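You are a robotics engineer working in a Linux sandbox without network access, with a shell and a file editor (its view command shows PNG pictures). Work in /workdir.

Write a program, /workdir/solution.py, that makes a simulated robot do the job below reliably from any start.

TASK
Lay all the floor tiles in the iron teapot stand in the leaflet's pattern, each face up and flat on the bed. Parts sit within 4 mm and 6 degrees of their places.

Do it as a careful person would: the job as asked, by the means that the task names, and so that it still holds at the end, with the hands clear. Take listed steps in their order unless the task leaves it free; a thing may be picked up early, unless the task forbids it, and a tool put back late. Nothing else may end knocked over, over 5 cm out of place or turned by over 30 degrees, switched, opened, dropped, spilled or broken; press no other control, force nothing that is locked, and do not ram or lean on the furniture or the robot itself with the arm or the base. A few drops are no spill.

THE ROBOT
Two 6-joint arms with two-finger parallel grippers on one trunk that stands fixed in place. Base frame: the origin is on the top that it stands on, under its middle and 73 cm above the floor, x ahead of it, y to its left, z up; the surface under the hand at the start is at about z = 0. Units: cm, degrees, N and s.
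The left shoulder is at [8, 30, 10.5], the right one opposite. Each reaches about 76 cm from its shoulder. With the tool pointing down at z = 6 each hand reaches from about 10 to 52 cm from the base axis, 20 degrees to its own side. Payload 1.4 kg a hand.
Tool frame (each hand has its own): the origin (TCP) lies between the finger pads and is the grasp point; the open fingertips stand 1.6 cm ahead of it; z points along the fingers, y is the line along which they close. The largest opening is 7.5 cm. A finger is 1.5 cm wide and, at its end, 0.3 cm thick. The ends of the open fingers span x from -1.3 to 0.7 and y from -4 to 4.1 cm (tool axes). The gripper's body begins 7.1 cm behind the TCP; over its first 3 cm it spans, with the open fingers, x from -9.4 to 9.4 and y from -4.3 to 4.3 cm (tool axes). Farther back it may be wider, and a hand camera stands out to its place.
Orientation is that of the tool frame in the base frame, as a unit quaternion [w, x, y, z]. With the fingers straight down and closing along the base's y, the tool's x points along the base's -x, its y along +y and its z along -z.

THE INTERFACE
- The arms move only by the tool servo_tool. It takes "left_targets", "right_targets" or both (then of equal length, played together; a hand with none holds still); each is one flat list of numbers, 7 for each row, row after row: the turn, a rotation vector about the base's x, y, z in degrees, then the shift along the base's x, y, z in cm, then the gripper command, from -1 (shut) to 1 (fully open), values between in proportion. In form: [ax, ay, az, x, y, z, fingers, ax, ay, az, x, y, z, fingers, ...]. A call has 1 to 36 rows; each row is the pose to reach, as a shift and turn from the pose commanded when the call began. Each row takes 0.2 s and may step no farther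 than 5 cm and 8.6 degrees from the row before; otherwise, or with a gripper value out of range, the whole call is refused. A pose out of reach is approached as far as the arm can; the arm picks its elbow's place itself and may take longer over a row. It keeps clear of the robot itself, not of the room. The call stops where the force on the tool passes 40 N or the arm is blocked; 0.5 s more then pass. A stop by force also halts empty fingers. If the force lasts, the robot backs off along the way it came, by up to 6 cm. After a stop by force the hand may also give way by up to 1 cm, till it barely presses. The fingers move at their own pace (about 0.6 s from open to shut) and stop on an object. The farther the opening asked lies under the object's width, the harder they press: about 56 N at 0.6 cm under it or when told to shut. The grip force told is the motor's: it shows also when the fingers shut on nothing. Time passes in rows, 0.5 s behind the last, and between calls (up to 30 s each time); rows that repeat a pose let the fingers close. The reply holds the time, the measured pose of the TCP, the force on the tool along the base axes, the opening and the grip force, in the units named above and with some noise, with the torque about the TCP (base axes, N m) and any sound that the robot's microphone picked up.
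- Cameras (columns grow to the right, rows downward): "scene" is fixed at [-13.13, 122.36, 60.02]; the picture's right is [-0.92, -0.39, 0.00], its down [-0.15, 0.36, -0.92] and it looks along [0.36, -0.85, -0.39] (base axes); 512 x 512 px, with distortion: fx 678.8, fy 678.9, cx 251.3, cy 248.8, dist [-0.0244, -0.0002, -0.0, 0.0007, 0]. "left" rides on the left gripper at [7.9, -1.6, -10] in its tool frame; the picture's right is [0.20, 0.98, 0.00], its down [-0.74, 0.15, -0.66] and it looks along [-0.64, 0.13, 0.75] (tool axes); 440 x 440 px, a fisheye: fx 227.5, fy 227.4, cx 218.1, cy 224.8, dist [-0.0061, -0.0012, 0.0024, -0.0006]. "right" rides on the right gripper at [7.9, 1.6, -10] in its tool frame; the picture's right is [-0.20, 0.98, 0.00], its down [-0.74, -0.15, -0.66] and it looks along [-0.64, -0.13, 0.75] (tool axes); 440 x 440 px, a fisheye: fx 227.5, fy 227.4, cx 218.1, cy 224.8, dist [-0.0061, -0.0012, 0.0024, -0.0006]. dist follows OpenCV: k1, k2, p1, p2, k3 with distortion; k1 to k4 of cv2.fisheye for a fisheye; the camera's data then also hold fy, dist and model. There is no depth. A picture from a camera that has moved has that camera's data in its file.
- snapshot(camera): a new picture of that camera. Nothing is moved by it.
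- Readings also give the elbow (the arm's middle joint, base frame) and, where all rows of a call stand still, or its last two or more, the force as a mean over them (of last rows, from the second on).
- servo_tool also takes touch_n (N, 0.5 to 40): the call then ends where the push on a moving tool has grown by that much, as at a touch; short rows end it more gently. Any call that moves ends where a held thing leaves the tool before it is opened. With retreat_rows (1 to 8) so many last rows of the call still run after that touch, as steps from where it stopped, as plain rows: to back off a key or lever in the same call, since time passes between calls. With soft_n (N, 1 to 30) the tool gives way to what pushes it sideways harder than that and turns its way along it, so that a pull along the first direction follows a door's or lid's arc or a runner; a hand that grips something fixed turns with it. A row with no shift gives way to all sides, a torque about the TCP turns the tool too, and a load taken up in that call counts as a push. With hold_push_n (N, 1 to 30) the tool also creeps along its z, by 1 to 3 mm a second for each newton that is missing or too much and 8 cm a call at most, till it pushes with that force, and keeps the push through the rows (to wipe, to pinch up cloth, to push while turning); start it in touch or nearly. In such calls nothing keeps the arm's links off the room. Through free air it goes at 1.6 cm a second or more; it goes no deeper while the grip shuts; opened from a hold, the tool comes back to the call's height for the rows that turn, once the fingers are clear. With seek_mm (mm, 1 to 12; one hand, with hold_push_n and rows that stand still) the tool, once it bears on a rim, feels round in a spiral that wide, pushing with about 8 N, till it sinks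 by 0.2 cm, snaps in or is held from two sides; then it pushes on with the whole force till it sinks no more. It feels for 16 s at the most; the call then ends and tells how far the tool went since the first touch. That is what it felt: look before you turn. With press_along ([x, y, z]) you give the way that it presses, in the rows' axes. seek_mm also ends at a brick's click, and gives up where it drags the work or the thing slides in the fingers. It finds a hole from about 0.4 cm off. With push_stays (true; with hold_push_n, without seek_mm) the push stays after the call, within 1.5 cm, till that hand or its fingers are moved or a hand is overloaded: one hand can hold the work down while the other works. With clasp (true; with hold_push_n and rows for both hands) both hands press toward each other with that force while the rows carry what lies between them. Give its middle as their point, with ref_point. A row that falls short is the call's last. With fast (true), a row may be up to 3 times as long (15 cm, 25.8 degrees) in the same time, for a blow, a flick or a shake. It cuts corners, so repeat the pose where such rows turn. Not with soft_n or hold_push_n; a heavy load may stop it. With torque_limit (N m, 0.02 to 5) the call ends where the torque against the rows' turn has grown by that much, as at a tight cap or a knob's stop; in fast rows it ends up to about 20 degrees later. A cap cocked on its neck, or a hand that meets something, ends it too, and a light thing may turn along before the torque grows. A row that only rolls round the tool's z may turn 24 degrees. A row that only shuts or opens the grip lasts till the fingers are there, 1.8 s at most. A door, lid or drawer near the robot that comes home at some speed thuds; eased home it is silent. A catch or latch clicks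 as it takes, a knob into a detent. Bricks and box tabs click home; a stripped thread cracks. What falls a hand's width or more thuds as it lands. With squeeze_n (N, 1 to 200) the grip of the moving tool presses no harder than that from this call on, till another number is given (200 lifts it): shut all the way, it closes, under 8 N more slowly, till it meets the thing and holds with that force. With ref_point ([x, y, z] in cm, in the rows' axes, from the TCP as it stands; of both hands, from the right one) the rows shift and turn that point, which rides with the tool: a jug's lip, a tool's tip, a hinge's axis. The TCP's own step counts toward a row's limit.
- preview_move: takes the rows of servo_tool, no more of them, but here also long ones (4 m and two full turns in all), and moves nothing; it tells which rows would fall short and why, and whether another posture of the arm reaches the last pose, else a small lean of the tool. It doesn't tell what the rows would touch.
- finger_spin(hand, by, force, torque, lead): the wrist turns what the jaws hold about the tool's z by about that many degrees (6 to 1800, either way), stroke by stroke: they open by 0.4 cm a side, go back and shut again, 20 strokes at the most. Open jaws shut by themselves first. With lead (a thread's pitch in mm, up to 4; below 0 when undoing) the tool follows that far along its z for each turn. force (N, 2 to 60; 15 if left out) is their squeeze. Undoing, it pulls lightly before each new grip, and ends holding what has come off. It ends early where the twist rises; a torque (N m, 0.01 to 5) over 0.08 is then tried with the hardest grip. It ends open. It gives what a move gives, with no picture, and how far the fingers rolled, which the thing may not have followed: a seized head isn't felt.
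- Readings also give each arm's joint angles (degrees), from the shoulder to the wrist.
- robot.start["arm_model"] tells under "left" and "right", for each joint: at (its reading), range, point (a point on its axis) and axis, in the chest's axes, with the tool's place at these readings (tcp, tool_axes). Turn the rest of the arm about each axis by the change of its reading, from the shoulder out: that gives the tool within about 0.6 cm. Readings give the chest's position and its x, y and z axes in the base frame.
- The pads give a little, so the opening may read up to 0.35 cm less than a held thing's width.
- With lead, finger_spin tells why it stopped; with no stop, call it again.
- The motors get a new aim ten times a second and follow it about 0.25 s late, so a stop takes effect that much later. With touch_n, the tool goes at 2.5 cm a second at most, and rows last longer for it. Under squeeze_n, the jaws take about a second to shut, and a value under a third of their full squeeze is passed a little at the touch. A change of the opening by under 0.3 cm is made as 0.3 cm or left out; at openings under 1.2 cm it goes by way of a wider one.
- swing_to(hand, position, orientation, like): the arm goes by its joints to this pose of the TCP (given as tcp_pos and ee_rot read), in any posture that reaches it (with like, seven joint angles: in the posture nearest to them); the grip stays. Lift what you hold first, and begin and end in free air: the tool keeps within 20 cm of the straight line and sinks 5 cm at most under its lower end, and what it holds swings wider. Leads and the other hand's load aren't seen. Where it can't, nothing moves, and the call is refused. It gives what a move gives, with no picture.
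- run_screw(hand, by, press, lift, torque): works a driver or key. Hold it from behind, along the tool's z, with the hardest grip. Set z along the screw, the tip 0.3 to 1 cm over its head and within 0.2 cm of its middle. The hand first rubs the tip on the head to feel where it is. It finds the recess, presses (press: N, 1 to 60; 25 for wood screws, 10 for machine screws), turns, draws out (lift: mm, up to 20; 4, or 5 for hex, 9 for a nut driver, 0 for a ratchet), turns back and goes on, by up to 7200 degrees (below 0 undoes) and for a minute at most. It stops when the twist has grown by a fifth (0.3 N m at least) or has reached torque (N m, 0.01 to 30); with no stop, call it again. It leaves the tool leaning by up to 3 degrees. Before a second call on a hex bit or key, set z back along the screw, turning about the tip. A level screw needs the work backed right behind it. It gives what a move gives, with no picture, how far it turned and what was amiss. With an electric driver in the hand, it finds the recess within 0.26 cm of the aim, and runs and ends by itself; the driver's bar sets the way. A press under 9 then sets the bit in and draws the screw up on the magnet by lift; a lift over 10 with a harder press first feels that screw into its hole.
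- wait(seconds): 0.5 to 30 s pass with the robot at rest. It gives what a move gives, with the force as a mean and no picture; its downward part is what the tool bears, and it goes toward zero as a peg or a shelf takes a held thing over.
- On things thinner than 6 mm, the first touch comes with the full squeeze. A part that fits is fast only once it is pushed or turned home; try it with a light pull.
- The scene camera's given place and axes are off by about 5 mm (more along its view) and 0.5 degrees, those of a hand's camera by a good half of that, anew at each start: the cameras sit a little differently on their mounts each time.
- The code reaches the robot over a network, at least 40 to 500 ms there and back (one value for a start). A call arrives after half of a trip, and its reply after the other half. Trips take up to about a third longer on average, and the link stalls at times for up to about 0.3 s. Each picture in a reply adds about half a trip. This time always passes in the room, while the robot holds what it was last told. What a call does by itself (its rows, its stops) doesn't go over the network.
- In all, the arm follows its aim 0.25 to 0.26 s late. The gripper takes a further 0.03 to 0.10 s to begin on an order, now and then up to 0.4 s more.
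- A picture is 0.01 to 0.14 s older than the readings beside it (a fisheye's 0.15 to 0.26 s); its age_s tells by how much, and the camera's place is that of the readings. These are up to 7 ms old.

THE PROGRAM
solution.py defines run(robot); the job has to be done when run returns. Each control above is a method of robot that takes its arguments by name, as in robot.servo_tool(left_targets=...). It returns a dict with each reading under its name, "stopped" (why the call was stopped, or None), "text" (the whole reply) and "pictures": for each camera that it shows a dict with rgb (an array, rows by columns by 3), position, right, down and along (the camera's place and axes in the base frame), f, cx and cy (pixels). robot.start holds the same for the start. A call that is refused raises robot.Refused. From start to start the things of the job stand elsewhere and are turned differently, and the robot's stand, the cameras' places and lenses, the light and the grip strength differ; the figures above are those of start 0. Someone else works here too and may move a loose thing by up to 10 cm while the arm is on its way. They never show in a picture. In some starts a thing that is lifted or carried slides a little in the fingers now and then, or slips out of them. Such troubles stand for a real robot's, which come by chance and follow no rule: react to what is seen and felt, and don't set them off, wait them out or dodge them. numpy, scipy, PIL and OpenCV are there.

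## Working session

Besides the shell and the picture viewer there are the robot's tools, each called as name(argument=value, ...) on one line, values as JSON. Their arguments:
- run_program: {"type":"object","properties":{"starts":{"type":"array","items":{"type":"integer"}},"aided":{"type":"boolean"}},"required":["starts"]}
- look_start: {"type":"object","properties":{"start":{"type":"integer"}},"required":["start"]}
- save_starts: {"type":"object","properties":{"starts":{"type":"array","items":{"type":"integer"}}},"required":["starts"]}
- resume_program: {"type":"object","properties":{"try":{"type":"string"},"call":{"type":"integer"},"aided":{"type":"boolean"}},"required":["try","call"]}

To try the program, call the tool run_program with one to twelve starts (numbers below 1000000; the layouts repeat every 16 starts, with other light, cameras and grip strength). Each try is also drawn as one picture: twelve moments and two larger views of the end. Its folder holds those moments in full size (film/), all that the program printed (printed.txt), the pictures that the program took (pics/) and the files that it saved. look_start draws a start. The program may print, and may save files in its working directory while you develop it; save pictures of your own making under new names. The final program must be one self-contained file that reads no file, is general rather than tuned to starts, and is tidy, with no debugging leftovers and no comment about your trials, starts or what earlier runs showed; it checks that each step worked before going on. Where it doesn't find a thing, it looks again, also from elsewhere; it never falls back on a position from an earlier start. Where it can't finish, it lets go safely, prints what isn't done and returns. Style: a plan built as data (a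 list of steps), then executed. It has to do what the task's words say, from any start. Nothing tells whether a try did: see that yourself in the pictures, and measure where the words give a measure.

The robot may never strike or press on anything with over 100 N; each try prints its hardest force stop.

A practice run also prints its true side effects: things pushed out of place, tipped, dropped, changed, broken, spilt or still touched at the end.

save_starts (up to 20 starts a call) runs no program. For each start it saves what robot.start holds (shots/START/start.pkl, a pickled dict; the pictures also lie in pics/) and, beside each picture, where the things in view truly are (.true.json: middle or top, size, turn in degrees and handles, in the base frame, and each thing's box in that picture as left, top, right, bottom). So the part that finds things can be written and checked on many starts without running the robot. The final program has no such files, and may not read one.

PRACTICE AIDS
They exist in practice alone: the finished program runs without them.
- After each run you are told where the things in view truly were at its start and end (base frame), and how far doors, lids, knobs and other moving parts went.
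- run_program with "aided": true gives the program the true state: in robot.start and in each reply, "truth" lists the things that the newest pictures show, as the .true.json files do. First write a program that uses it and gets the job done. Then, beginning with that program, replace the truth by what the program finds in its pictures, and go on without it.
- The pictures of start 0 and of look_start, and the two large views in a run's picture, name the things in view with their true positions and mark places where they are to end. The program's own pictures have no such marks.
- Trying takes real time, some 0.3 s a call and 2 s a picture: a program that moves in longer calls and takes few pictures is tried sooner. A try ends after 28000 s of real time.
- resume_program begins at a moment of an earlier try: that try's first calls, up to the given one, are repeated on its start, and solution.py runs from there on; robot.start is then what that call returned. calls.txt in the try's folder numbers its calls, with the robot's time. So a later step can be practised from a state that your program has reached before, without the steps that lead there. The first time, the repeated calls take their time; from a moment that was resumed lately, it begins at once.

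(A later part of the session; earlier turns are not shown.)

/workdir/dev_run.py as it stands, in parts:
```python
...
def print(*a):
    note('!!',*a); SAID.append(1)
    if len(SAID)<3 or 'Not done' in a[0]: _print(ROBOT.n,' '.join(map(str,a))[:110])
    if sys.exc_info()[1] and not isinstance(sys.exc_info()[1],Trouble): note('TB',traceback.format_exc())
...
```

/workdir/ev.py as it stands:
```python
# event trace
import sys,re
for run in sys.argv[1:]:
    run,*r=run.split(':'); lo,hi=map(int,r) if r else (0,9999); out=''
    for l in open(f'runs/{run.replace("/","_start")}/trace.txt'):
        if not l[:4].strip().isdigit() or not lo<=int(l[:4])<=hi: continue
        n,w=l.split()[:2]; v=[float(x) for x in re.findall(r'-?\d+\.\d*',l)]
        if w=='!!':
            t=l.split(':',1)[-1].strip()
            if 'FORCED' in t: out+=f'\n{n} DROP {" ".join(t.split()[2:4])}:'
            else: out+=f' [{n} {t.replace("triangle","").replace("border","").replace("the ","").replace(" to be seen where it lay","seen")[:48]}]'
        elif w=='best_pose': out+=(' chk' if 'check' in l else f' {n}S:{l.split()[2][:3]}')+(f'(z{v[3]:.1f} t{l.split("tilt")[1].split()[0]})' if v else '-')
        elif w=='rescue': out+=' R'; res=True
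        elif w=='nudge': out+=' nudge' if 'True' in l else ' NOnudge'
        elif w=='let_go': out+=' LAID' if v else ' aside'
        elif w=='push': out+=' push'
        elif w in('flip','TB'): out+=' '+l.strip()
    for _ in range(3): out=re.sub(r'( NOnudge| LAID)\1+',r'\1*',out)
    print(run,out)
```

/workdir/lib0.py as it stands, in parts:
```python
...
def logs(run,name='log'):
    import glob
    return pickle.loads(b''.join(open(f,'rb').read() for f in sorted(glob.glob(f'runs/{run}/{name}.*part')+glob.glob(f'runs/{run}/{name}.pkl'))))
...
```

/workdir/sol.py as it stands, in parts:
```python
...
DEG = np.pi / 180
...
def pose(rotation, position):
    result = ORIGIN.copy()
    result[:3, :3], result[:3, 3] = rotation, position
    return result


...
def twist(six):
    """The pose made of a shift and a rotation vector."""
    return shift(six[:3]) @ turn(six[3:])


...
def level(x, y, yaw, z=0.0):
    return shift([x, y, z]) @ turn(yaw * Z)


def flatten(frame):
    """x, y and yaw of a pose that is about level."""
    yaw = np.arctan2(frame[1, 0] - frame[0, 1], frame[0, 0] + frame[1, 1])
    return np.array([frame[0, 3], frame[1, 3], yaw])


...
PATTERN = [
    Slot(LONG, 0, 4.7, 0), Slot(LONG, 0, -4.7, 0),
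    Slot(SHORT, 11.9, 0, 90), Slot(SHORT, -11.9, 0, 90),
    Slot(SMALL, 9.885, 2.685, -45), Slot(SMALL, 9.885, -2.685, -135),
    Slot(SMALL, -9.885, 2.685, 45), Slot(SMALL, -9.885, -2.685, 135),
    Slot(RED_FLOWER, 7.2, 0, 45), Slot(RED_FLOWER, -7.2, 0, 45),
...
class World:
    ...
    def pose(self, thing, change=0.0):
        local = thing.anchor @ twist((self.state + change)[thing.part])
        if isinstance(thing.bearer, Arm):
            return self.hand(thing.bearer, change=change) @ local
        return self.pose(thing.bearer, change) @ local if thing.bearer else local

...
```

View /workdir/runs/040_start233/film.png

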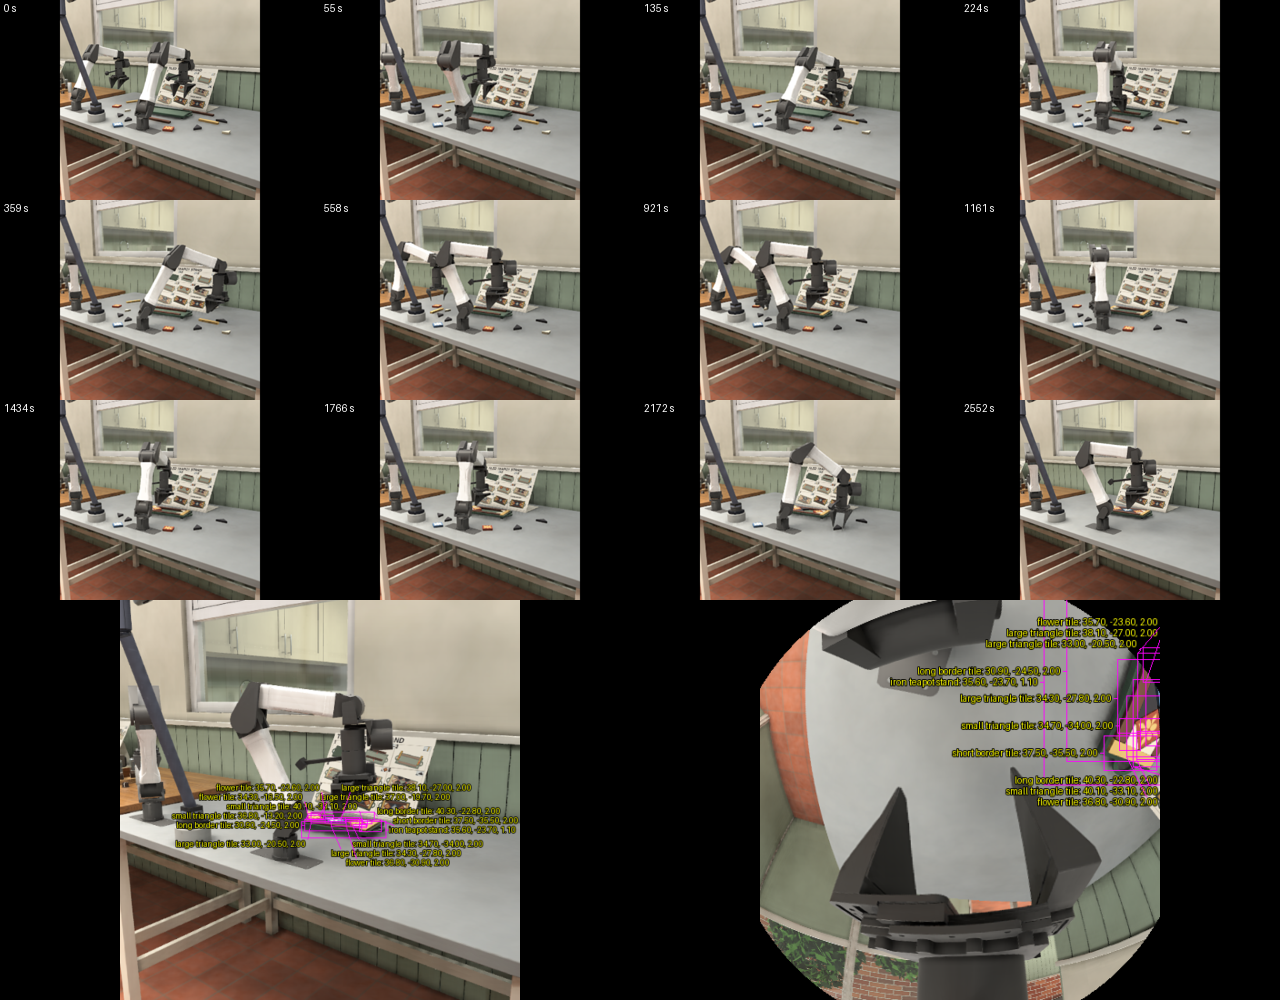

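```bash
cd /workdir && cat > chk.py <<'EOF'
import sys,numpy as np
# lines: start: sx sy syaw; x y yaw *15 (order long2 short2 small4 large4 flower3)
S={'L':[(0,4.7,0),(0,-4.7,0)],'S':[(11.9,0,90),(-11.9,0,90)],'s':[(9.885,2.685,-45),(9.885,-2.685,-135),(-9.885,2.685,45),(-9.885,-2.685,135)],
'l':[(3.6,1.82,180),(3.6,-1.82,0),(-3.6,1.82,180),(-3.6,-1.82,0)],'f':[(7.2,0,45),(-7.2,0,45),(0,0,45)]}
P={'L':180,'S':180,'s':360,'l':360,'f':90}
for line in open(sys.argv[1]):
    if ':' not in line: continue
    n,rest=line.split(':'); v=[list(map(float,p.split())) for p in rest.split(';')]
    sx,sy,sa=v[0]; c,s=np.cos(np.radians(sa)),np.sin(np.radians(sa)); out=[]; used=set()
    for k,(x,y,a) in zip('LLSSssssllllfff',v[1:]):
        u=np.array([c*(x-sx)+s*(y-sy),-s*(x-sx)+c*(y-sy)])
        b=min(S[k],key=lambda q:np.hypot(*(u-q[:2]))); used.add((k,b))
        out.append((10*np.hypot(*(u-b[:2])),abs((a-sa-b[2]+P[k]/2)%P[k]-P[k]/2),k))
    print(n,len(used),'max %.1f mm %.0f deg'%(max(o[0] for o in out),max(o[1] for o in out)),' '.join('%s%.1f'%(o[2],o[0]) for o in out))
EOF
cat > e040.txt <<'EOF'
236: 33.4 -6.0 -91; 38.2 -6.2 -91; 28.6 -5.9 -91; 33.5 6.0 -1; 33.3 -18.0 179; 36.0 -16.1 -136; 30.7 3.9 44; 36.4 3.9 -46; 30.5 -16.0 134; 35.5 -2.3 89; 35.4 -9.7 90; 31.5 -9.6 -92; 31.5 -2.3 -91; 33.3 -13.3 -136; 33.5 1.4 -46; 33.5 -6.0 -136
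230: 32.5 -15.0 -90; 37.3 -15.0 -90; 27.7 -15.0 -90; 32.5 -27.0 0; 32.5 -3.0 0; 29.7 -5.0 45; 29.8 -25.0 135; 35.3 -5.0 -45; 35.2 -25.1 -135; 30.5 -18.8 -90; 34.5 -18.6 91; 34.4 -11.4 90; 30.6 -11.4 -90; 32.4 -22.4 134; 32.5 -7.8 -45; 32.5 -15.0 -44
226: 42.0 17.2 -134; 45.4 13.9 46; 38.5 20.5 46; 50.3 25.9 -44; 33.7 8.5 -44; 51.0 22.5 -89; 33.1 11.9 93; 37.0 8.2 -179; 46.8 26.3 -1; 43.1 21.3 -134; 45.9 18.7 46; 38.0 16.0 -134; 40.9 13.2 46; 46.9 22.5 -179; 36.9 12.0 -179; 42.0 17.2 1
233: 35.6 -23.7 -80; 30.9 -24.5 100; 40.3 -22.8 -80; 37.5 -35.5 10; 33.6 -11.8 10; 34.7 -34.0 145; 31.2 -14.3 55; 36.8 -13.2 -35; 40.1 -33.1 -125; 37.0 -19.7 99; 33.0 -20.5 -81; 34.3 -27.8 -81; 38.1 -27.0 100; 34.3 -16.5 -35; 36.8 -30.9 -125; 35.7 -23.6 -125
232: 32.5 -35.0 -90; 27.7 -35.0 -90; 37.3 -35.0 90; 32.5 -47.0 0; 32.5 -23.0 -180; 29.9 -44.9 133; 35.3 -45.1 -135; 35.3 -25.0 -45; 29.8 -25.0 45; 34.5 -38.6 90; 30.6 -31.3 -90; 34.4 -31.4 90; 30.6 -38.5 -90; 32.5 -42.0 -135; 32.4 -27.7 135; 32.5 -34.9 -136
228: 39.9 -21.1 -45; 43.3 -17.7 135; 36.5 -24.5 -45; 48.4 -29.6 -135; 31.4 -12.6 45; 48.9 -26.3 -90; 44.9 -30.0 179; 34.9 -12.2 1; 30.9 -16.1 91; 43.8 -22.3 135; 35.9 -19.9 -45; 41.1 -25.2 -45; 38.6 -17.0 135; 45.0 -26.2 180; 34.7 -15.9 -90; 39.8 -21.1 90
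237: 40.3 -15.6 -47; 43.9 -12.3 133; 36.8 -18.9 133; 48.5 -24.4 43; 32.0 -6.9 43; 49.3 -21.0 -92; 35.5 -6.3 -2; 45.0 -24.6 177; 31.5 -10.3 89; 36.5 -14.2 -47; 39.0 -11.6 134; 44.1 -17.0 134; 41.5 -19.5 -47; 45.2 -20.9 178; 35.3 -10.4 178; 40.2 -15.6 -2
229: 28.9 -34.5 -88; 24.1 -34.6 92; 33.7 -34.3 -88; 28.4 -22.5 2; 29.4 -46.4 -178; 26.6 -44.5 135; 25.7 -24.5 47; 32.1 -44.4 -133; 31.3 -24.3 -43; 26.8 -30.9 -88; 31.0 -38.1 92; 27.2 -38.2 -88; 30.6 -30.8 92; 29.1 -41.6 47; 28.4 -27.2 -133; 28.9 -34.4 -133
227: 40.0 -14.8 -39; 43.1 -11.2 141; 36.9 -18.5 141; 49.3 -22.5 -129; 30.7 -7.3 -129; 34.0 -6.3 6; 30.5 -10.7 96; 45.9 -23.3 -175; 49.6 -19.0 -84; 44.0 -15.6 140; 38.3 -11.0 141; 35.9 -14.0 -39; 41.6 -18.6 -39; 45.6 -19.4 -174; 34.3 -10.3 -174; 40.0 -14.9 6
231: 39.9 -22.7 -45; 43.3 -19.3 -45; 36.5 -26.0 -45; 31.4 -14.2 45; 48.4 -31.2 45; 34.8 -13.5 0; 30.9 -17.6 90; 49.0 -27.8 -90; 45.0 -31.5 179; 43.8 -23.8 135; 35.9 -21.4 -45; 41.2 -26.6 -45; 38.8 -18.7 135; 45.0 -27.8 90; 34.8 -17.5 -180; 39.7 -22.7 0
234: 31.5 -37.5 -89; 36.3 -37.4 -89; 26.7 -37.7 -89; 31.7 -49.5 1; 31.2 -25.5 -179; 28.8 -47.5 136; 34.5 -47.5 -134; 34.1 -27.4 -44; 28.5 -27.6 46; 29.4 -33.9 -89; 33.4 -41.0 91; 29.6 -41.3 -89; 33.4 -33.8 91; 31.2 -30.3 136; 31.6 -44.8 -43; 31.4 -37.5 -44
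EOF
python3 chk.py e040.txt; ls runs/040_start236/pics | tail -12; for s in 236 230 226 233 232 228 237 229 227 231 234; do echo == $s; grep '!!' runs/040_start$s/trace.txt | cut -c1-150; done; cat lib0.py | head -40
```

```text
236 15 max 2.5 mm 1 deg L1.6 L1.0 S1.5 S1.5 s1.9 s1.9 s1.6 s1.7 l2.5 l2.5 l0.4 l1.6 f1.0 f2.0 f1.0
230 15 max 2.7 mm 1 deg L1.0 L1.0 S1.0 S1.0 s1.6 s1.2 s1.6 s2.2 l2.7 l1.8 l0.8 l0.8 f2.2 f0.0 f0.0
226 15 max 2.6 mm 2 deg L0.4 L1.2 S1.4 S1.4 s2.1 s1.2 s0.7 s1.8 l2.6 l2.0 l2.3 l1.7 f1.6 f1.0 f0.0
233 15 max 4.0 mm 1 deg L0.7 L1.1 S1.8 S1.9 s1.0 s1.4 s4.0 s1.9 l2.7 l1.8 l2.7 l1.1 f1.2 f1.2 f1.4
232 15 max 2.4 mm 2 deg L1.0 L1.0 S1.0 S1.0 s0.9 s2.4 s1.6 s1.2 l1.8 l1.3 l0.8 l1.3 f2.0 f1.4 f1.0
228 15 max 2.7 mm 1 deg L1.1 L1.1 S1.2 S1.2 s1.6 s0.9 s0.9 s1.4 l0.9 l1.8 l2.7 l2.7 f0.1 f1.5 f1.0
237 15 max 2.9 mm 1 deg L1.9 L1.1 S1.3 S1.8 s2.9 s2.4 s1.0 s1.4 l0.2 l2.2 l0.2 l0.8 f0.4 f1.1 f1.0
229 15 max 2.7 mm 2 deg L1.2 L1.1 S1.4 S0.9 s0.5 s2.7 s2.1 s2.4 l1.7 l1.7 l0.4 l0.4 f1.1 f2.7 f1.0
227 15 max 2.4 mm 1 deg L1.5 L1.5 S2.2 S0.5 s1.9 s1.3 s2.1 s2.4 l0.8 l1.3 l1.7 l1.3 f0.7 f1.1 f1.0
231 15 max 3.1 mm 1 deg L1.1 L0.8 S1.2 S1.2 s3.1 s1.1 s2.1 s0.9 l1.7 l1.7 l0.8 l2.3 f0.1 f1.1 f2.0
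234 15 max 2.2 mm 1 deg L1.0 L1.6 S1.0 S1.4 s2.0 s2.2 s1.9 s1.6 l2.2 l0.7 l2.2 l1.6 f1.7 f1.0 f1.0
975_right.json
975_right.png
981_right.json
981_right.png
986_right.json
986_right.png
990_right.json
990_right.png
993_right.json
993_right.png
996_right.json
996_right.png
== 236
== 230
== 226
 267 !! fetch the far tiles: the left hand can't come down to a small triangle
 368 !! lay the long border at (0, 4.7): it doesn't go in
 926 !! lay the large triangle at (3.6, 1.82): a large triangle has slipped in the fingers
1015 !! lay the large triangle at (3.6, -1.82): a large triangle has slipped in the fingers
1097 !! lay the large triangle at (-3.6, 1.82): no room for the fingers at a large triangle
1111 !! lay the large triangle at (-3.6, 1.82): no room for the fingers at a large triangle
1167 !! lay the large triangle at (-3.6, 1.82): the left arm stopped: stopped in row 5 (left hand): the held thing left the tool; the commanded pose i
1239 !! lay the large triangle at (-3.6, 1.82): a large triangle doesn't lie flat
== 233
 217 !! lay the short border at (-11.9, 0): the right arm stopped: stopped in row 6 (right hand): the held thing left the tool; the commanded pose is 
 437 !! lay the small triangle at (-9.885, -2.685): the left hand can't come down to a small triangle
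 632 !! lay the red flower at (-7.2, 0): the fingers missed a red flower
 648 !! lay the red flower at (-7.2, 0): no room for the fingers at a red flower
 662 !! lay the red flower at (-7.2, 0): no room for the fingers at a red flower
 685 !! lay the red flower at (-7.2, 0): the right arm stopped: stopped in row 4 (right hand): the held thing left the tool; the commanded pose is now
 711 !! lay the red flower at (-7.2, 0): a red flower doesn't lie where it was set down
 754 !! lay the red flower at (-7.2, 0): the right arm stopped: stopped in row 5 (right hand): the held thing left the tool; the commanded pose is now
 774 !! lay the red flower at (-7.2, 0): a red flower doesn't lie where it was set down
== 232
 105 !! fetch the far tiles: the left arm stopped: it fell short
 197 !! lay the long border at (0, -4.7): the right arm stopped: stopped in row 6 (right hand): the held thing left the tool; the commanded pose is no
== 228
 233 !! lay the long border at (0, -4.7): a long border isn't to be seen where it lay
 733 !! lay the large triangle at (3.6, 1.82): the right arm stopped: stopped in row 6 (right hand): the held thing left the tool; the commanded pose 
== 237
  58 !! fetch the far tiles: a long border isn't to be seen where it lay
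 236 !! lay the long border at (0, 4.7): it doesn't go in
== 229
  56 !! fetch the far tiles: the right hand can't come down to a short border
 126 !! fetch the far tiles: no room for the fingers at a small triangle
 703 !! lay the large triangle at (-3.6, -1.82): the right arm stopped: stopped in row 6 (right hand): the held thing left the tool; the commanded pos
== 227
  72 !! fetch the far tiles: the right arm stopped: stopped in row 7 (right hand): the held thing left the tool; the commanded pose is now the measure
 798 !! lay the red flower at (-7.2, 0): the left arm has no free way
 803 !! lay the red flower at (-7.2, 0): the left arm has no free way
 808 !! lay the red flower at (-7.2, 0): the left arm has no free way
 813 !! lay the red flower at (-7.2, 0): the left arm has no free way
 818 !! lay the red flower at (-7.2, 0): the left arm has no free way
 823 !! lay the red flower at (-7.2, 0): the left arm has no free way
 828 !! lay the red flower at (-7.2, 0): the left arm has no free way
 833 !! lay the red flower at (-7.2, 0): the left arm has no free way
 838 !! lay the red flower at (-7.2, 0): the left arm has no free way
== 231
 510 !! lay the small triangle at (-9.885, 2.685): it doesn't go in
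== 234
 162 !! lay the long border at (0, -4.7): it doesn't go in
import pickle, json, numpy as np, cv2
def load(s):
    d=pickle.load(open(f'shots/{s}/start.pkl','rb'))
    t={}
    allt=[]
    for c in ['scene','left','right']:
        for th in json.load(open(f'shots/{s}/pics/000_{c}.true.json'))['things']:
            key=(th['name'],tuple(th.get('centre',th.get('top'))))
            if key not in t: t[key]=th; allt.append(th)
    return d,allt
def logs(run,name='log'):
    import glob
    return pickle.loads(b''.join(open(f,'rb').read() for f in sorted(glob.glob(f'runs/{run}/{name}.*part')+glob.glob(f'runs/{run}/{name}.pkl'))))
def sheet(ims,name,cols=4,scale=1):
    ims=list(ims)
    while len(ims)%cols: ims.append(ims[0]*0)
    im=np.vstack([np.hstack(ims[i:i+cols]) for i in range(0,len(ims),cols)])
    cv2.imwrite(name,cv2.resize(np.ascontiguousarray(im[...,::-1]),None,fx=scale,fy=scale,interpolation=cv2.INTER_CUBIC if scale>1 else cv2.INTER_AREA))
```

```bash
cd /workdir && cat a50.py; timeout 550 python3 a50.py 040/236 040/230 040/226 040/233 040/232 040/228 040/237 040/229 040/227 040/231 040/234 2>&1 | cut -c1-260 | head -60
```

```text
import lib0,glob,re,sys
for r in sys.argv[1:]:
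    L=lib0.logs(r.replace('/','_start'))
    for n,(name,kw,rep,_) in enumerate(L):
        if name=='servo_tool' and 'text' in rep and re.search('reach|meet|short|clear|lean',rep['text']):
            print(r,n,len(list(kw.values())[0])//7,[l for l in rep['text'].split('\n') if re.search('reach|meet|short|clear|lean',l)])
040/232 105 5 ["left hand out of reach, approached as far as the arm can: row 5 (row 5: the arm would meet the robot's body; short by 0.6 cm and 1.0 degrees)"]
```

```bash
cd /workdir && for s in 236 230 226 233 232 228 237 229 227 231 234; do echo == $s; grep 'inspect' runs/040_start$s/trace.txt | tail -1| cut -c1-300; done; cat src/80_skills.py src/90_plan.py
```

```text
== 236
== 230
== 226
== 233
== 232
== 228
== 237
== 229
== 227
== 231
== 234

# ------------------------------------------------------------------------------------ the work

# In cm and degrees: a tile is set right beyond the first, and is surely wrong beyond the second.
GOOD_ENOUGH, TOLERANCE = (0.29, 4.5), (0.45, 7)
FEELING = 0.13 * np.array([0 * X, X, -X, Y, -Y])
# Postures close to an arm's foot, to look from before anything is known:
# the first joint's angle, the fingertips' height, the hand's tilt and its roll.
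FIRST_LOOKS = [(-90, 14, 0, 0), (-35, 14, 0, 0), (20, 14, 0, 0), (75, 14, 0, 0), (60, 22, 35, 0),
               (20, 22, 35, 0), (-15, 22, 35, 0), (-50, 22, 35, 0), (-45, 12, 0, -100), (50, 12, 0, 100)]


class Worker:
    """The steps of the job. Each one checks its result and raises Trouble if that is wrong."""

    def __init__(self, robot):
        self.world = World(robot, [Arm(robot, "left", 1), Arm(robot, "right", -1)])
        self.mover = Mover(self.world)
        self.choose = Chooser(self.world, self.mover)
        self.surveys = 0

    # Finding things

    def survey(self):
        """Looks all round from both arms, and learns their errors and where things are."""
        world, mover, views = self.world, self.mover, []
        askew, self.surveys = 12 * ((self.surveys + 1) % 3 - 1), self.surveys + 1

        def go(arm, q):
            mover.follow(arm, mover.sweep(arm, arm.commanded(), q))
        for arm in world.arms:
            if world.stand:
                mover.park(arm)
            go(arm, arm.posture(arm.joints[0], 17, 14))
            mover.find_aim(arm, arm.commanded())
        for arm in world.arms:
            for heading, up, tilt, roll in FIRST_LOOKS:
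                go(arm, arm.posture(heading * DEG, 17, up, tilt * DEG, (roll + askew) * DEG))
                views.append(world.picture(arm))
            go(arm, arm.parked)
        world.learn(views)
        self.count_tiles()

    def looks(self, point, count):
        """Pictures of a point, each from another side."""
        for arm, hand in islice(self.choose.viewpoints(point), count):
            try:
                self.mover.travel(arm, hand)
            except NoWay:
                continue
            if arm.grip < OPEN and not self.world.held(arm):
                arm.set_fingers(OPEN)
            yield self.world.look(arm)

    def confirm(self, tile):
        """Looks at a tile from close by, and forgets it if it isn't there."""
        point = self.world.pose(tile)[:3, 3] + THICK * Z
        for view in self.looks(point, 4 if tile.bearer else 2):
            if tile.seen_in is view or tile not in self.world.things:
                return
        self.world.forget(tile)

    def find_stand(self):
        world = self.world
        if not any(map(world.shows_stand, self.looks(world.pose(world.stand)[:3, 3], 20))):
            raise Trouble("the stand isn't to be seen")

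    def search_near(self, point):
        """Looks at a place from several sides, for tiles that may have fallen onto something."""
        world = self.world
        before = Counter({tile: tile.trust for tile in world.tiles})
        views = list(self.looks(point, 5))
        for tile in world.tiles:
            if (tile.kind in world.lost_at and not tile.bearer and apart(world.pose(tile), shift(point)) < 9
                    and tile.trust - before[tile] < len(views) - 1):
                world.forget(tile)
        for kind in world.missing().elements() if views else ():
            seek(world, kind, views, point)

    def count_tiles(self):
        """Makes sure of doubtful tiles and looks for missing ones, unless a fallen one may cover them."""
        world, stand = self.world, self.world.pose(self.world.stand)
        near = [apply(stand, x * X + RIM * Z) for x in (-7, 7) if world.counted]
        afar = [apply(stand @ level(0, 0, n * np.pi / 4), out * X) for out in (40, 22) for n in range(8)]
        for number, point in enumerate(list(world.lost_at.values())):
            if not world.fallen and (number == 0 or world.missing()):
                self.search_near(point)
        while not world.fallen:
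            for tile in sorted(world.tiles, key=lambda tile: (tile.trust > 2, -tile.nearest)):
                if world.is_doubtful(tile):
                    self.confirm(tile)
            if not world.missing():
                world.counted, world.lost_at = True, {}
                return self.choose.note_table()
            if near:
                self.search_near(near.pop())
            elif afar:
                list(self.looks(afar.pop(), 1))
            else:
                raise Trouble("not found: " + ", ".join(kind.name for kind in world.missing()))

    # Fetching

    def gather(self):
        """Brings the tiles that lie beyond an upright grip's reach nearer, the nearest first."""
        world, choose = self.world, self.choose

        def distance(tile):
            return choose.reach_of(world.pose(tile))
        for _ in range(50):
            far = sorted((tile for tile in world.loose()
                          if distance(tile) > 42 and not choose.grips_on(tile)), key=distance)
            if not far:
                return
            if far[0].nearest > CLOSE_UP + 8:
                self.confirm(far[0])
                far[0].nearest = CLOSE_UP
            else:
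                self.make_handy(far, PATTERN)
            self.count_tiles()
        raise Trouble("some tiles are still out of reach")

    def make_handy(self, tiles, slots):
        """Moves one of the tiles to where it is better placed for one of the slots."""
        for tile in tiles:
            takes = self.choose.grips_on(tile, SLANTED)
            wanted = {grip: cost for slot in slots if slot.kind is tile.kind
                      for grip, cost in self.choose.grips_in(slot).items()}
            carry = self.choose.aside(tile, takes, wanted) or self.choose.aside(tile, takes)
            if carry:
                self.take(tile, carry.take)
                return self.set_aside(carry)
        for tile in tiles:
            push = self.choose.push(tile)
            if push:
                return self.push(push)
        self.confirm(tiles[0])
        raise Trouble(f"no hand can get at a {tiles[0].kind.name}")

    def arrive(self, arm, hand, tile):
        """Travels to over a pose at a tile and makes sure of the tile; gives the pose, corrected."""
        world, expected = self.world, self.world.pose(tile)
        self.mover.travel(arm, above(arm, hand))
        if not world.shows_tile(world.look(arm), tile):
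            tile.trust = 1
            raise Trouble(f"a {tile.kind.name} isn't to be seen where it lay")
        if not is_near(world.pose(tile), expected, 1.0, 10):
            raise Trouble(f"a {tile.kind.name} doesn't lie as it was last seen")
        return shift((world.pose(tile) - expected)[:3, 3]) @ hand

    def push(self, push):
        """Draws the shut fingertips along the table, and a tile before them."""
        world, mover, arm, tile = self.world, self.mover, push.arm, push.thing
        tile.failures.update([arm, push.manner])
        start = self.arrive(arm, push.start, tile)
        if not mover.gets_to(arm, 0, start, shift(push.stroke) @ start):
            raise NoWay(f"the {arm.name} hand can't come down to a {tile.kind.name}")
        press = 0.2 + 1.4 * np.sin(tilt_of(start)) ** 4
        way = [mover.reach(arm, shift(part * push.stroke) @ start)
               for part in np.linspace(0.05, 1, 24) ** 1.5]
        mover.alight(arm, start)
        mover.trail(arm, [mover.lowered(arm, q, press) for q in way])
        mover.lift_off(arm)
        before = world.pose(tile)
        pushed = shift(push.stroke - RUN_UP * unit(push.stroke)) @ before
        world.put(tile, level(*flatten(pushed)), doubts(1.5, 0.005, 0.02, 20))
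        if world.look(arm) is not tile.seen_in:
            self.confirm(tile)
        if not is_near(world.pose(tile), before, 0.4, 8):
            tile.failures.clear()

    def tow_stand(self):
        """Draws the stand a little nearer if it stands where some of its slots are out of reach."""
        world, mover = self.world, self.mover
        for _ in range(3):
            push = self.choose.out_of_reach() and self.choose.tow()
            if not push:
                return
            push.arm.set_fingers(0)
            mover.travel(push.arm, above(push.arm, push.start))
            mover.alight(push.arm, push.start)
            mover.shove(push.arm, push.stroke)
            mover.glide(push.arm, push.arm.hand(push.arm.joints))
            mover.lift_off(push.arm)
            world.put(world.stand, shift(push.stroke) @ world.pose(world.stand), LYING)
            world.stir()
            self.find_stand()

    def take(self, tile, grip):
        """Pinches a tile by its upper edge, measures how it sits in the fingers and lifts it."""
        world, mover, arm, width = self.world, self.mover, grip.arm, width_of(tile.kind)
        tile.failures[grip] += 1
        if arm.grip < width:
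            arm.set_fingers(OPEN)
        self.arrive(arm, world.pose(tile) @ grip.pose(), tile)
        hand = world.pose(tile) @ grip.pose()
        slacks = self.choose.slacks(grip, tile.kind, world.pose(tile), mover.gauge(arm, [tile]))
        if not any(mover.gets_to(arm, width + slack, hand) for slack in slacks):
            raise Trouble(f"no room for the fingers at a {tile.kind.name}")
        if grip.tilt in UPRIGHT or tile in world.fallen:
            mover.settle(arm, mover.reach(arm, hand), 0.16, 0.09)
        else:
            mover.alight(arm, hand)
        arm.set_fingers(0)
        world.loosen(tile, ASKEW if tile in world.fallen else doubts(0.12, 0, 0, 1.5))
        measured = world.look(arm) is tile.seen_in
        if abs(arm.opening - width) > 0.3 or tile not in world.things:
            raise Trouble(f"the fingers missed a {tile.kind.name}")
        if measured:
            world.put(tile, world.pose(tile), doubts(0.02, 0.02, 0.3, 0.3), arm)
        else:
            world.put(tile, world.hand(arm) @ inv(grip.pose()), 1.5 * ASKEW, arm)
        mover.lift_off(arm)
        tile.failures.clear()

    def hand_for(self, tile, goal):
        """The pose of the hand that puts the held tile at the goal."""
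        return goal @ inv(self.world.pose(tile)) @ self.world.hand(tile.bearer)

    def let_go(self, tile, bearer=None):
        """Leaves the held tile on the table or in the stand, and looks how it lies."""
        world, arm = self.world, tile.bearer
        lying = level(*flatten(world.pose(tile)), BED if bearer else 0.0)
        world.put(tile, lying, SET_DOWN, bearer)
        arm.set_fingers(arm.opening + 0.7)
        self.mover.lift_off(arm)
        arm.set_fingers(OPEN)
        if world.look(arm) is not tile.seen_in:
            self.confirm(tile)
        if tile not in world.things:
            raise Trouble(f"a {tile.kind.name} doesn't lie where it was set down")

    def set_aside(self, carry):
        tile, arm = carry.tile, carry.take.arm
        self.mover.travel(arm, above(arm, carry.goal @ carry.leave.pose()))
        self.world.look(arm)
        if not self.choose.is_free(placed(tile.kind.outline, carry.goal), tile, 0.5):
            raise Trouble(f"the spot for a {tile.kind.name} is taken")
        self.mover.alight(arm, self.hand_for(tile, tile.kind.turned_like(carry.goal, self.world.pose(tile))))
        self.let_go(tile)

    # Laying

    def lay(self, slot):
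        """Puts a tile into the slot unless one is there, and sets it right."""
        world = self.world
        if not world.tile_in(slot):
            self.tow_stand()
            self.make_room(slot)
            self.bring(slot)
        for _ in range(3):
            if not world.lies_right(slot, *GOOD_ENOUGH):
                self.set_right(slot)
        tile = world.tile_in(slot)
        if tile and not world.lies_right(slot, *TOLERANCE) and self.choose.grips_on(tile):
            world.unlay(tile)
        if not world.tile_in(slot):
            raise Trouble(f"the {slot} isn't in its place")

    def make_room(self, slot):
        """Pushes back the laid tiles that crowd a slot."""
        for other in PATTERN:
            tile, entry = self.world.tile_in(other), placed(slot.kind.outline, self.choose.way_in(slot))
            if tile and gap(entry, self.world.outline(tile)) < 0.05:
                self.set_right(other)

    def bring(self, slot):
        world, kind = self.world, slot.kind
        for _ in range(8):
            if kind in world.missing():
                raise Trouble(f"a {kind.name} has gone from its place")
            carry = self.choose.into(slot, world.loose(kind))
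            if carry:
                break
            self.make_handy(world.loose(kind), [slot])
        else:
            raise Trouble(f"no grip brings a {kind.name} into its place")
        tile, arm = carry.tile, carry.take.arm
        self.take(tile, carry.take)
        self.mover.travel(arm, above(arm, world.pose(world.stand) @ slot.pose @ carry.leave.pose()))
        self.check_hold(tile)
        self.insert(tile, slot)
        self.centre(tile, slot)
        self.let_go(tile, world.stand)
        if tile.support < 0.95:
            Seeker(world, tile, list(self.looks(world.pose(tile)[:3, 3] + THICK * Z, 3))).check_flat()

    def check_hold(self, tile):
        """Looks at the tile in the fingers and at the stand under it."""
        world = self.world
        view = world.look(tile.bearer)
        slip = world.state[tile.part]
        if tile.seen_in is not view or norm(slip[:3]) > 0.55 or norm(slip[3:]) > 6 * DEG:
            raise Trouble(f"a {tile.kind.name} has slipped in the fingers")
        if not world.shows_stand(view):
            raise Trouble("the stand isn't where it was")

    def hover(self, tile, goal, height):
        """Settles the held tile where the shoulder alone will lower it to its goal."""
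        mover, arm = self.mover, tile.bearer

        def posture():
            return mover.lowered(arm, mover.reach(arm, self.hand_for(tile, goal())), -height)
        for _ in range(3):
            mover.settle(arm, posture(), 0.05, 0.2)
            self.check_hold(tile)
            miss = untwist(inv(arm.hand(posture())) @ arm.hand(arm.joints))
            if max(norm(miss[:2]), abs(miss[5]) * tile.kind.radius) < 0.07:
                return

    def insert(self, tile, slot):
        """Lowers the held tile into its slot, feeling round for the way in if it catches."""
        world, mover, arm = self.world, self.mover, tile.bearer
        height = BED + THICK + 0.65 - slot.mouth

        def mouth():
            return slot.kind.turned_like(self.choose.way_in(slot), world.pose(tile))
        self.hover(tile, mouth, height)
        mover.sink(arm, height + 0.3)
        for offset in FEELING:
            if self.depth_in(tile, slot) > 0.25:
                break
            mover.unload(arm)
            self.check_hold(tile)
            mover.slide(arm, world.pose(tile), mouth() @ shift(offset))
            mover.sink(arm, 0.5)
        world.stir()
        self.check_hold(tile)
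        if self.depth_in(tile, slot) < 0.2 or apart(world.pose(tile), mouth()) > 1:
            raise Trouble("it doesn't go in")

    def depth_in(self, tile, slot):
        """How far the highest corner of the held tile's underside is below the slot's mouth."""
        return slot.mouth - apply(self.world.pose(tile), raised(tile.kind.outline, 0))[:, 2].max()

    def centre(self, tile, slot):
        """Slides the held tile, just clear of what bore it, to its exact place."""
        world, mover, arm = self.world, self.mover, tile.bearer
        mover.unload(arm)
        for _ in range(2):
            mover.slide(arm, world.pose(tile), world.goal(tile, slot.aim))
            self.check_hold(tile)
            if apart(world.pose(tile), world.goal(tile, slot.aim)) < 0.09:
                break
        if self.depth_in(tile, slot) < 0.1:
            mover.sink(arm, 0.2)
            if self.depth_in(tile, slot) < 0.2:
                raise Trouble("it doesn't go in")
            mover.unload(arm)  # or the opening fingers would drag the neighbours along
        world.stir()

    def nudge(self, push):
        """Pushes a tile by a measured length with the shut fingertips."""
        world, mover, arm, tile = self.world, self.mover, push.arm, push.thing
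        arm.set_fingers(0)
        q = mover.reach(arm, self.arrive(arm, push.start, tile))
        mover.settle(arm, mover.lowered(arm, q, -1.7), 0.07, 0.3)
        mover.sink(arm, 1.7)
        mover.unload(arm)
        mover.slide(arm, world.hand(arm), level(*flatten(shift(push.stroke) @ push.start)))
        self.withdraw(arm, tile, push.stroke - NUDGE_GAP * unit(push.stroke))

    def drag(self, push):
        """Rests one fingertip on a laid tile and slides that over the bed, by opening the fingers."""
        world, mover, arm, tile = self.world, self.mover, push.arm, push.thing

        def fingertip():
            return world.hand(arm)[:3, 3] @ unit(push.stroke) + arm.opening / 2
        arm.set_fingers(DRAG_OPENING)
        mover.alight(arm, self.arrive(arm, push.start, tile))
        mover.sink(arm, 0.1)
        end = fingertip() + norm(push.stroke)
        while fingertip() < end - 0.07 and arm.grip < DRAG_OPENING + 2 * norm(push.stroke) + 0.7:
            arm.set_fingers(arm.grip + 0.32)
        self.withdraw(arm, tile, push.stroke)

    def withdraw(self, arm, tile, moved):
        """Takes a hand off a tile that it has moved by about so much."""
        world = self.world
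        self.mover.lift_off(arm)
        arm.set_fingers(OPEN)
        world.stir()
        world.put(tile, shift(moved) @ world.pose(tile), 1.3 * SET_DOWN, tile.bearer)

    def set_right(self, slot):
        """Nudges a laid tile that lies askew, if there is room for that, or else drags it."""
        world, tile = self.world, self.world.tile_in(slot)
        if not tile:
            return
        goal = world.goal(tile, slot.aim)
        nudge = not is_near(world.pose(tile), goal, np.inf, 3) and self.choose.squaring(tile, goal)
        drag = self.choose.drag(tile, goal)
        if nudge:
            self.nudge(nudge)
        elif drag:
            self.drag(drag)
        self.confirm(tile)

    def inspect(self):
        """Looks at every tile in the stand once more, and sets right what isn't."""
        for _ in range(3):
            last_seen = {tile: tile.seen_in for tile in self.world.laid}
            for tile, view in last_seen.items():
                if tile.seen_in is view:
                    self.confirm(tile)
            if all(self.world.lies_right(slot, *GOOD_ENOUGH) for slot in PATTERN):
                return
            for slot in PATTERN:
                self.lay(slot)
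        wrong = [str(slot) for slot in PATTERN if not self.world.lies_right(slot, *TOLERANCE)]
        if wrong:
            raise Trouble("not right: " + ", ".join(wrong))

    # After trouble

    def recover(self):
        """Frees the hands, finds the stand and the tiles again and picks up those that have fallen."""
        world = self.world
        if not world.counted:
            return
        self.raise_hands()
        self.find_stand()
        self.empty_hands()
        for stray in set(world.laid) - set(map(world.tile_in, PATTERN)):
            world.unlay(stray)
        for _ in range(6):
            self.count_tiles()
            self.park_hands()
            if not world.fallen:
                return
            self.rescue(world.fallen[0])
        raise Trouble("a fallen tile can't be picked up")

    def rescue(self, tile):
        """Lays a fallen tile face up on the bare table, or else pushes it to where it has more room."""
        world, choose = self.world, self.choose
        carry = choose.aside(tile, choose.grips_on(tile) or choose.grips_on(tile, SLANTED))
        if not carry:
            push = choose.clearing(tile)
            if push:
                self.nudge(push)
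            return world.forget(tile)
        self.take(tile, carry.take)
        world.stir()
        if tile.kind in TILES or carry.take.tilt not in UPRIGHT:
            return self.set_aside(carry)
        if not tile.back:
            self.hand_over(tile)
        return self.put_down(tile)

    def hand_over(self, tile):
        """Passes a tile that is held from its back to the other hand."""
        mover, giver, taker = self.mover, tile.bearer, self.mover.other(tile.bearer)
        first = self.hand_for(tile, ORIGIN)
        holds = {giver: first, taker: second_hold(tile.kind, first)}
        meeting = self.choose.meeting(tile, holds)
        near, back = ({arm: mover.reach(arm, meeting @ hold @ step) for arm, hold in holds.items()}
                      for step in (ORIGIN, STEP_BACK))
        taker.grip = OPEN
        for arm in holds:
            mover.swing(arm, back[arm])
        try:
            for arm in holds:
                mover.settle(arm, near[arm], 0.12, 0.12, limit=1.0)
            taker.set_fingers(0)
            if taker.opening < 1:
                raise Trouble(f"the {taker.name} hand missed a {tile.kind.name}")
            self.world.put(tile, meeting, ASKEW, taker)
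        finally:
            mover.other(tile.bearer).set_fingers(OPEN)
            for arm in (mover.other(tile.bearer), tile.bearer):
                mover.glide(arm, arm.hand(back[arm]))

    def put_down(self, tile):
        """Leaves the held tile on the table. If it was overturned, it then has to be found anew."""
        mover, arm, hold = self.mover, tile.bearer, self.hand_for(tile, ORIGIN)
        hand = None if tile.kind in TILES else self.choose.leaning(tile, hold)
        if hand is not None:
            mover.travel(arm, above(arm, hand))
            mover.alight(arm, hand)
            self.world.forget(tile)
            self.world.lost_at[tile.kind.proper] = hand[:3, 3]
            arm.set_fingers(arm.opening + 1)
            for stop in ways_out(hand):
                mover.glide(arm, arm.hand(mover.reach(arm, stop)))
            return
        degrees, tilt = round(flatten(hold)[2] / (90 * DEG)) % 4 * 90, round(np.arcsin(hold[2, 0]) / DEG)
        carry = self.choose.aside(tile, {Grip(arm, degrees, tilt, tile.kind.height): 0})
        if carry:
            self.set_aside(carry)
        else:
            mover.sink(arm, 2)
            self.let_go(tile)

    def raise_hands(self):
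        for arm in self.world.arms:
            tile = self.world.held(arm)
            if tile:
                arm.set_fingers(0)
                if arm.opening < 1:
                    self.world.forget(tile)
            elif arm.opening > arm.grip + 0.5:
                arm.set_fingers(arm.opening + 0.7)
            self.mover.rise(arm)
            if arm.adrift:
                self.mover.park(self.mover.other(arm))
                self.mover.regain(arm)
            elif self.world.hand(arm)[0, 3] < BODY_ZONE and not tile:
                self.mover.park(arm)

    def empty_hands(self):
        for tile in filter(None, map(self.world.held, self.world.arms)):
            self.put_down(tile)

    def park_hands(self):
        for arm in self.world.arms:
            self.mover.park(arm)

    def clear_hands(self):
        self.raise_hands()
        self.empty_hands()
        self.park_hands()


# ------------------------------------------------------------------------------------ the plan

@dataclass
class Step:
    what: str
    action: object
    arguments: tuple = ()
    tries: int = 16


PLAN = [
    Step("find the stand, the leaflet and the tiles", Worker.survey, tries=3),
    Step("fetch the far tiles", Worker.gather, tries=20),
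    *(Step(f"lay the {slot}", Worker.lay, (slot,)) for slot in PATTERN),
    Step("check the whole pattern", Worker.inspect, tries=4),
]
LAST_STEP = Step("take the hands away", Worker.clear_hands, tries=3)


def carry_out(worker, step):
    for attempt in range(step.tries):
        worker.choose.setbacks = attempt
        try:
            if attempt and step is not LAST_STEP:
                worker.recover()
            step.action(worker, *step.arguments)
            return True
        except Exception as trouble:  # whatever it is, the hands have to end up safe
            print(f"{step.what}: {trouble}")
    return False


def run(robot):
    worker = Worker(robot)
    for number, step in enumerate(PLAN):
        if not carry_out(worker, step):
            print("Not done:", "; ".join(left.what for left in PLAN[number:]))
            break
    if not carry_out(worker, LAST_STEP):
        print("Not done:", LAST_STEP.what)
```

```bash
cd /workdir && cat t6.py; cat > a60.py <<'EOF'
import sys,lib0,numpy as np
from t6 import *
import sol
from sol import *
np.set_printoptions(precision=1,suppress=True,linewidth=200)
T={l.split(':')[0]:[list(map(float,p.split())) for p in l.split(':')[1].split(';')] for l in open(sys.argv[2]) if ':' in l}
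for s in sys.argv[3:] or T:
    run=f'{sys.argv[1]}_start{s}'
    K=lib0.logs(run,'looks'); n=max(K); k=K[n]
    st=[t for t in k['things'] if t[0]=='stand'][0]
    v=T[s]; S=level(v[0][0],v[0][1],v[0][2]*DEG); tr=np.array([flatten(inv(S)@level(x,y,a*DEG))[:2] for x,y,a in v[1:]])
    Sb=st[3]@twist(k['state'][st[1]]); flip=np.sign((inv(S)@Sb)[0,0]); tr*=flip
    out=[]
    for name,part,bearer,anchor,trust,near in k['things']:
        if name=='stand': continue
        F=anchor@twist(k['state'][part]); p=F[:2,3]
        sl=min(PATTERN,key=lambda q:norm(q.pose[:2,3]-p)).pose[:2,3]; t=tr[norm(tr-p,axis=1).argmin()]
        out.append((name[:7],sl,10*(p-sl),10*(t-sl)))
    print(s,'belief max %.1f true max %.1f  diff max %.1f'%(max(norm(o[2]) for o in out),max(norm(o[3]) for o in out),max(norm(o[2]-o[3]) for o in out)))
    for o in out:
        if max(norm(o[2]),norm(o[3]))>2.6: print('   ',*o)
EOF
python3 a60.py 040 e040.txt
```

```text
# restore world before look n
from t1 import *
import pickle
KINDS={k.name:k for k in (STAND,*TILES,*(o for t in TILES for o in list(t.overturned())[::-1]))}
_c={}
def data(run):
    if run not in _c: _c.clear(); _c[run]=(logs(run),logs(run,'looks'))
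    return _c[run]
def restore(run,n):
    L,K=data(run); d=K[n]; k=Worker(Fake(L[0][2])); w=k.world
    w.state,w.spread,w.leaflet=d['state'].copy(),d['spread'].copy(),d['leaflet']
    for a,s,l in zip(w.arms,d['arms'],d['last']): a.joints,a.aim,a.opening,a.grip=s; w.last_joints[a]=l
    w.things=[Thing(KINDS[t[0]],t[1],None,t[3],t[4],None,t[5]) for t in d['things']]
    A={a.name:a for a in w.arms}
    for t,s in zip(w.things,d['things']): t.bearer=A[s[2]] if s[2] in A else None if s[2] is None else w.things[s[2]]
    a=A[d['arm']]; v=View(a,w.lenses[a],L[n][2]['pictures'][a.name]['rgb']); k.choose.note_table(); w.counted=True
    return k,w,v
def moves(run):
    "per servo call: n, arm name, commanded joints, measured joints"
    L=data(run)[0]; r=Fake(L[0][2]); arms=[Arm(r,'left',1),Arm(r,'right',-1)]; out={}
    for n,(name,kw,rep,_) in enumerate(L):
        for a in arms:
            k=a.name+'_targets'
            if k in kw and name=='servo_tool' and 'stopped' in rep:
                row=np.array(kw[k][-7:]); t=a.aim@inv(TCP_TO_HAND); a.read(rep)
                a.aim=pose(turn(row[:3]*DEG)[:3,:3]@t[:3,:3],t[:3,3]+row[3:6])@TCP_TO_HAND
                out[n]=(a,a.commanded(),a.joints,rep)
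                if rep['stopped'] or 'out of reach' in rep['text']: a.aim=a.hand(a.joints)
    return out
236 belief max 2.5 true max 2.5  diff max 1.1
230 belief max 2.3 true max 2.7  diff max 1.9
    large t [-3.6  1.8] [-1.6  0.3] [-2.   1.8]
226 belief max 2.4 true max 2.6  diff max 1.7
    large t [3.6 1.8] [-0.3  1.5] [1.1 2.4]
233 belief max 3.1 true max 4.0  diff max 1.1
    large t [ 3.6 -1.8] [ 0.5 -1.9] [ 1.  -2.5]
    large t [-3.6  1.8] [-2.4  1.5] [-2.1  1.7]
    small t [ 9.9 -2.7] [ 1.9 -2.4] [ 2.5 -3.2]
232 belief max 2.5 true max 2.4  diff max 1.1
228 belief max 2.4 true max 2.7  diff max 1.7
    large t [-3.6  1.8] [-1.8  1.2] [-1.5  2.3]
    large t [ 3.6 -1.8] [ 1.9 -1.6] [ 2.2 -1.6]
237 belief max 2.8 true max 2.9  diff max 1.3
    small t [-9.9 -2.7] [-2.3 -1.6] [-2.  -2.1]
    small t [ 9.9 -2.7] [ 1.8 -2.1] [ 1.9 -1.5]
229 belief max 2.6 true max 2.7  diff max 2.4
    small t [9.9 2.7] [0.9 1.3] [2.2 1.6]
    red flo [7.2 0. ] [0.1 1. ] [1.1 2.4]
    small t [ 9.9 -2.7] [ 1.  -2.4] [ 2.3 -0.7]
    large t [-3.6 -1.8] [-2.6 -0.2] [-0.7 -1.5]
227 belief max 2.7 true max 2.4  diff max 1.4
    small t [-9.9 -2.7] [-1.9 -2. ] [-2.2 -0.9]
231 belief max 2.9 true max 3.1  diff max 1.2
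    small t [ 9.9 -2.7] [ 1.7 -2.3] [ 2.3 -2.1]
234 belief max 2.7 true max 2.2  diff max 1.6
    small t [ 9.9 -2.7] [ 1.7 -2.1] [ 1.7 -0.9]
```

```bash
cd /workdir && python3 ev.py 040/227:770:880 | cut -c1-200; echo; python3 ev.py 040/233:600:830 | cut -c1-200
```

```text
040/227  LAID [798 left arm has no free way] [803 left arm has no free way] [808 left arm has no free way] [813 left arm has no free way] [818 left arm has no free way] [823 left arm has no free way] 

040/233  LAID [632 fingers missed a red flower] [648 no room for fingers at a red flower] [662 no room for fingers at a red flower] [685 right arm stopped: stopped in row 4 (right hand)] [711 a red fl
```

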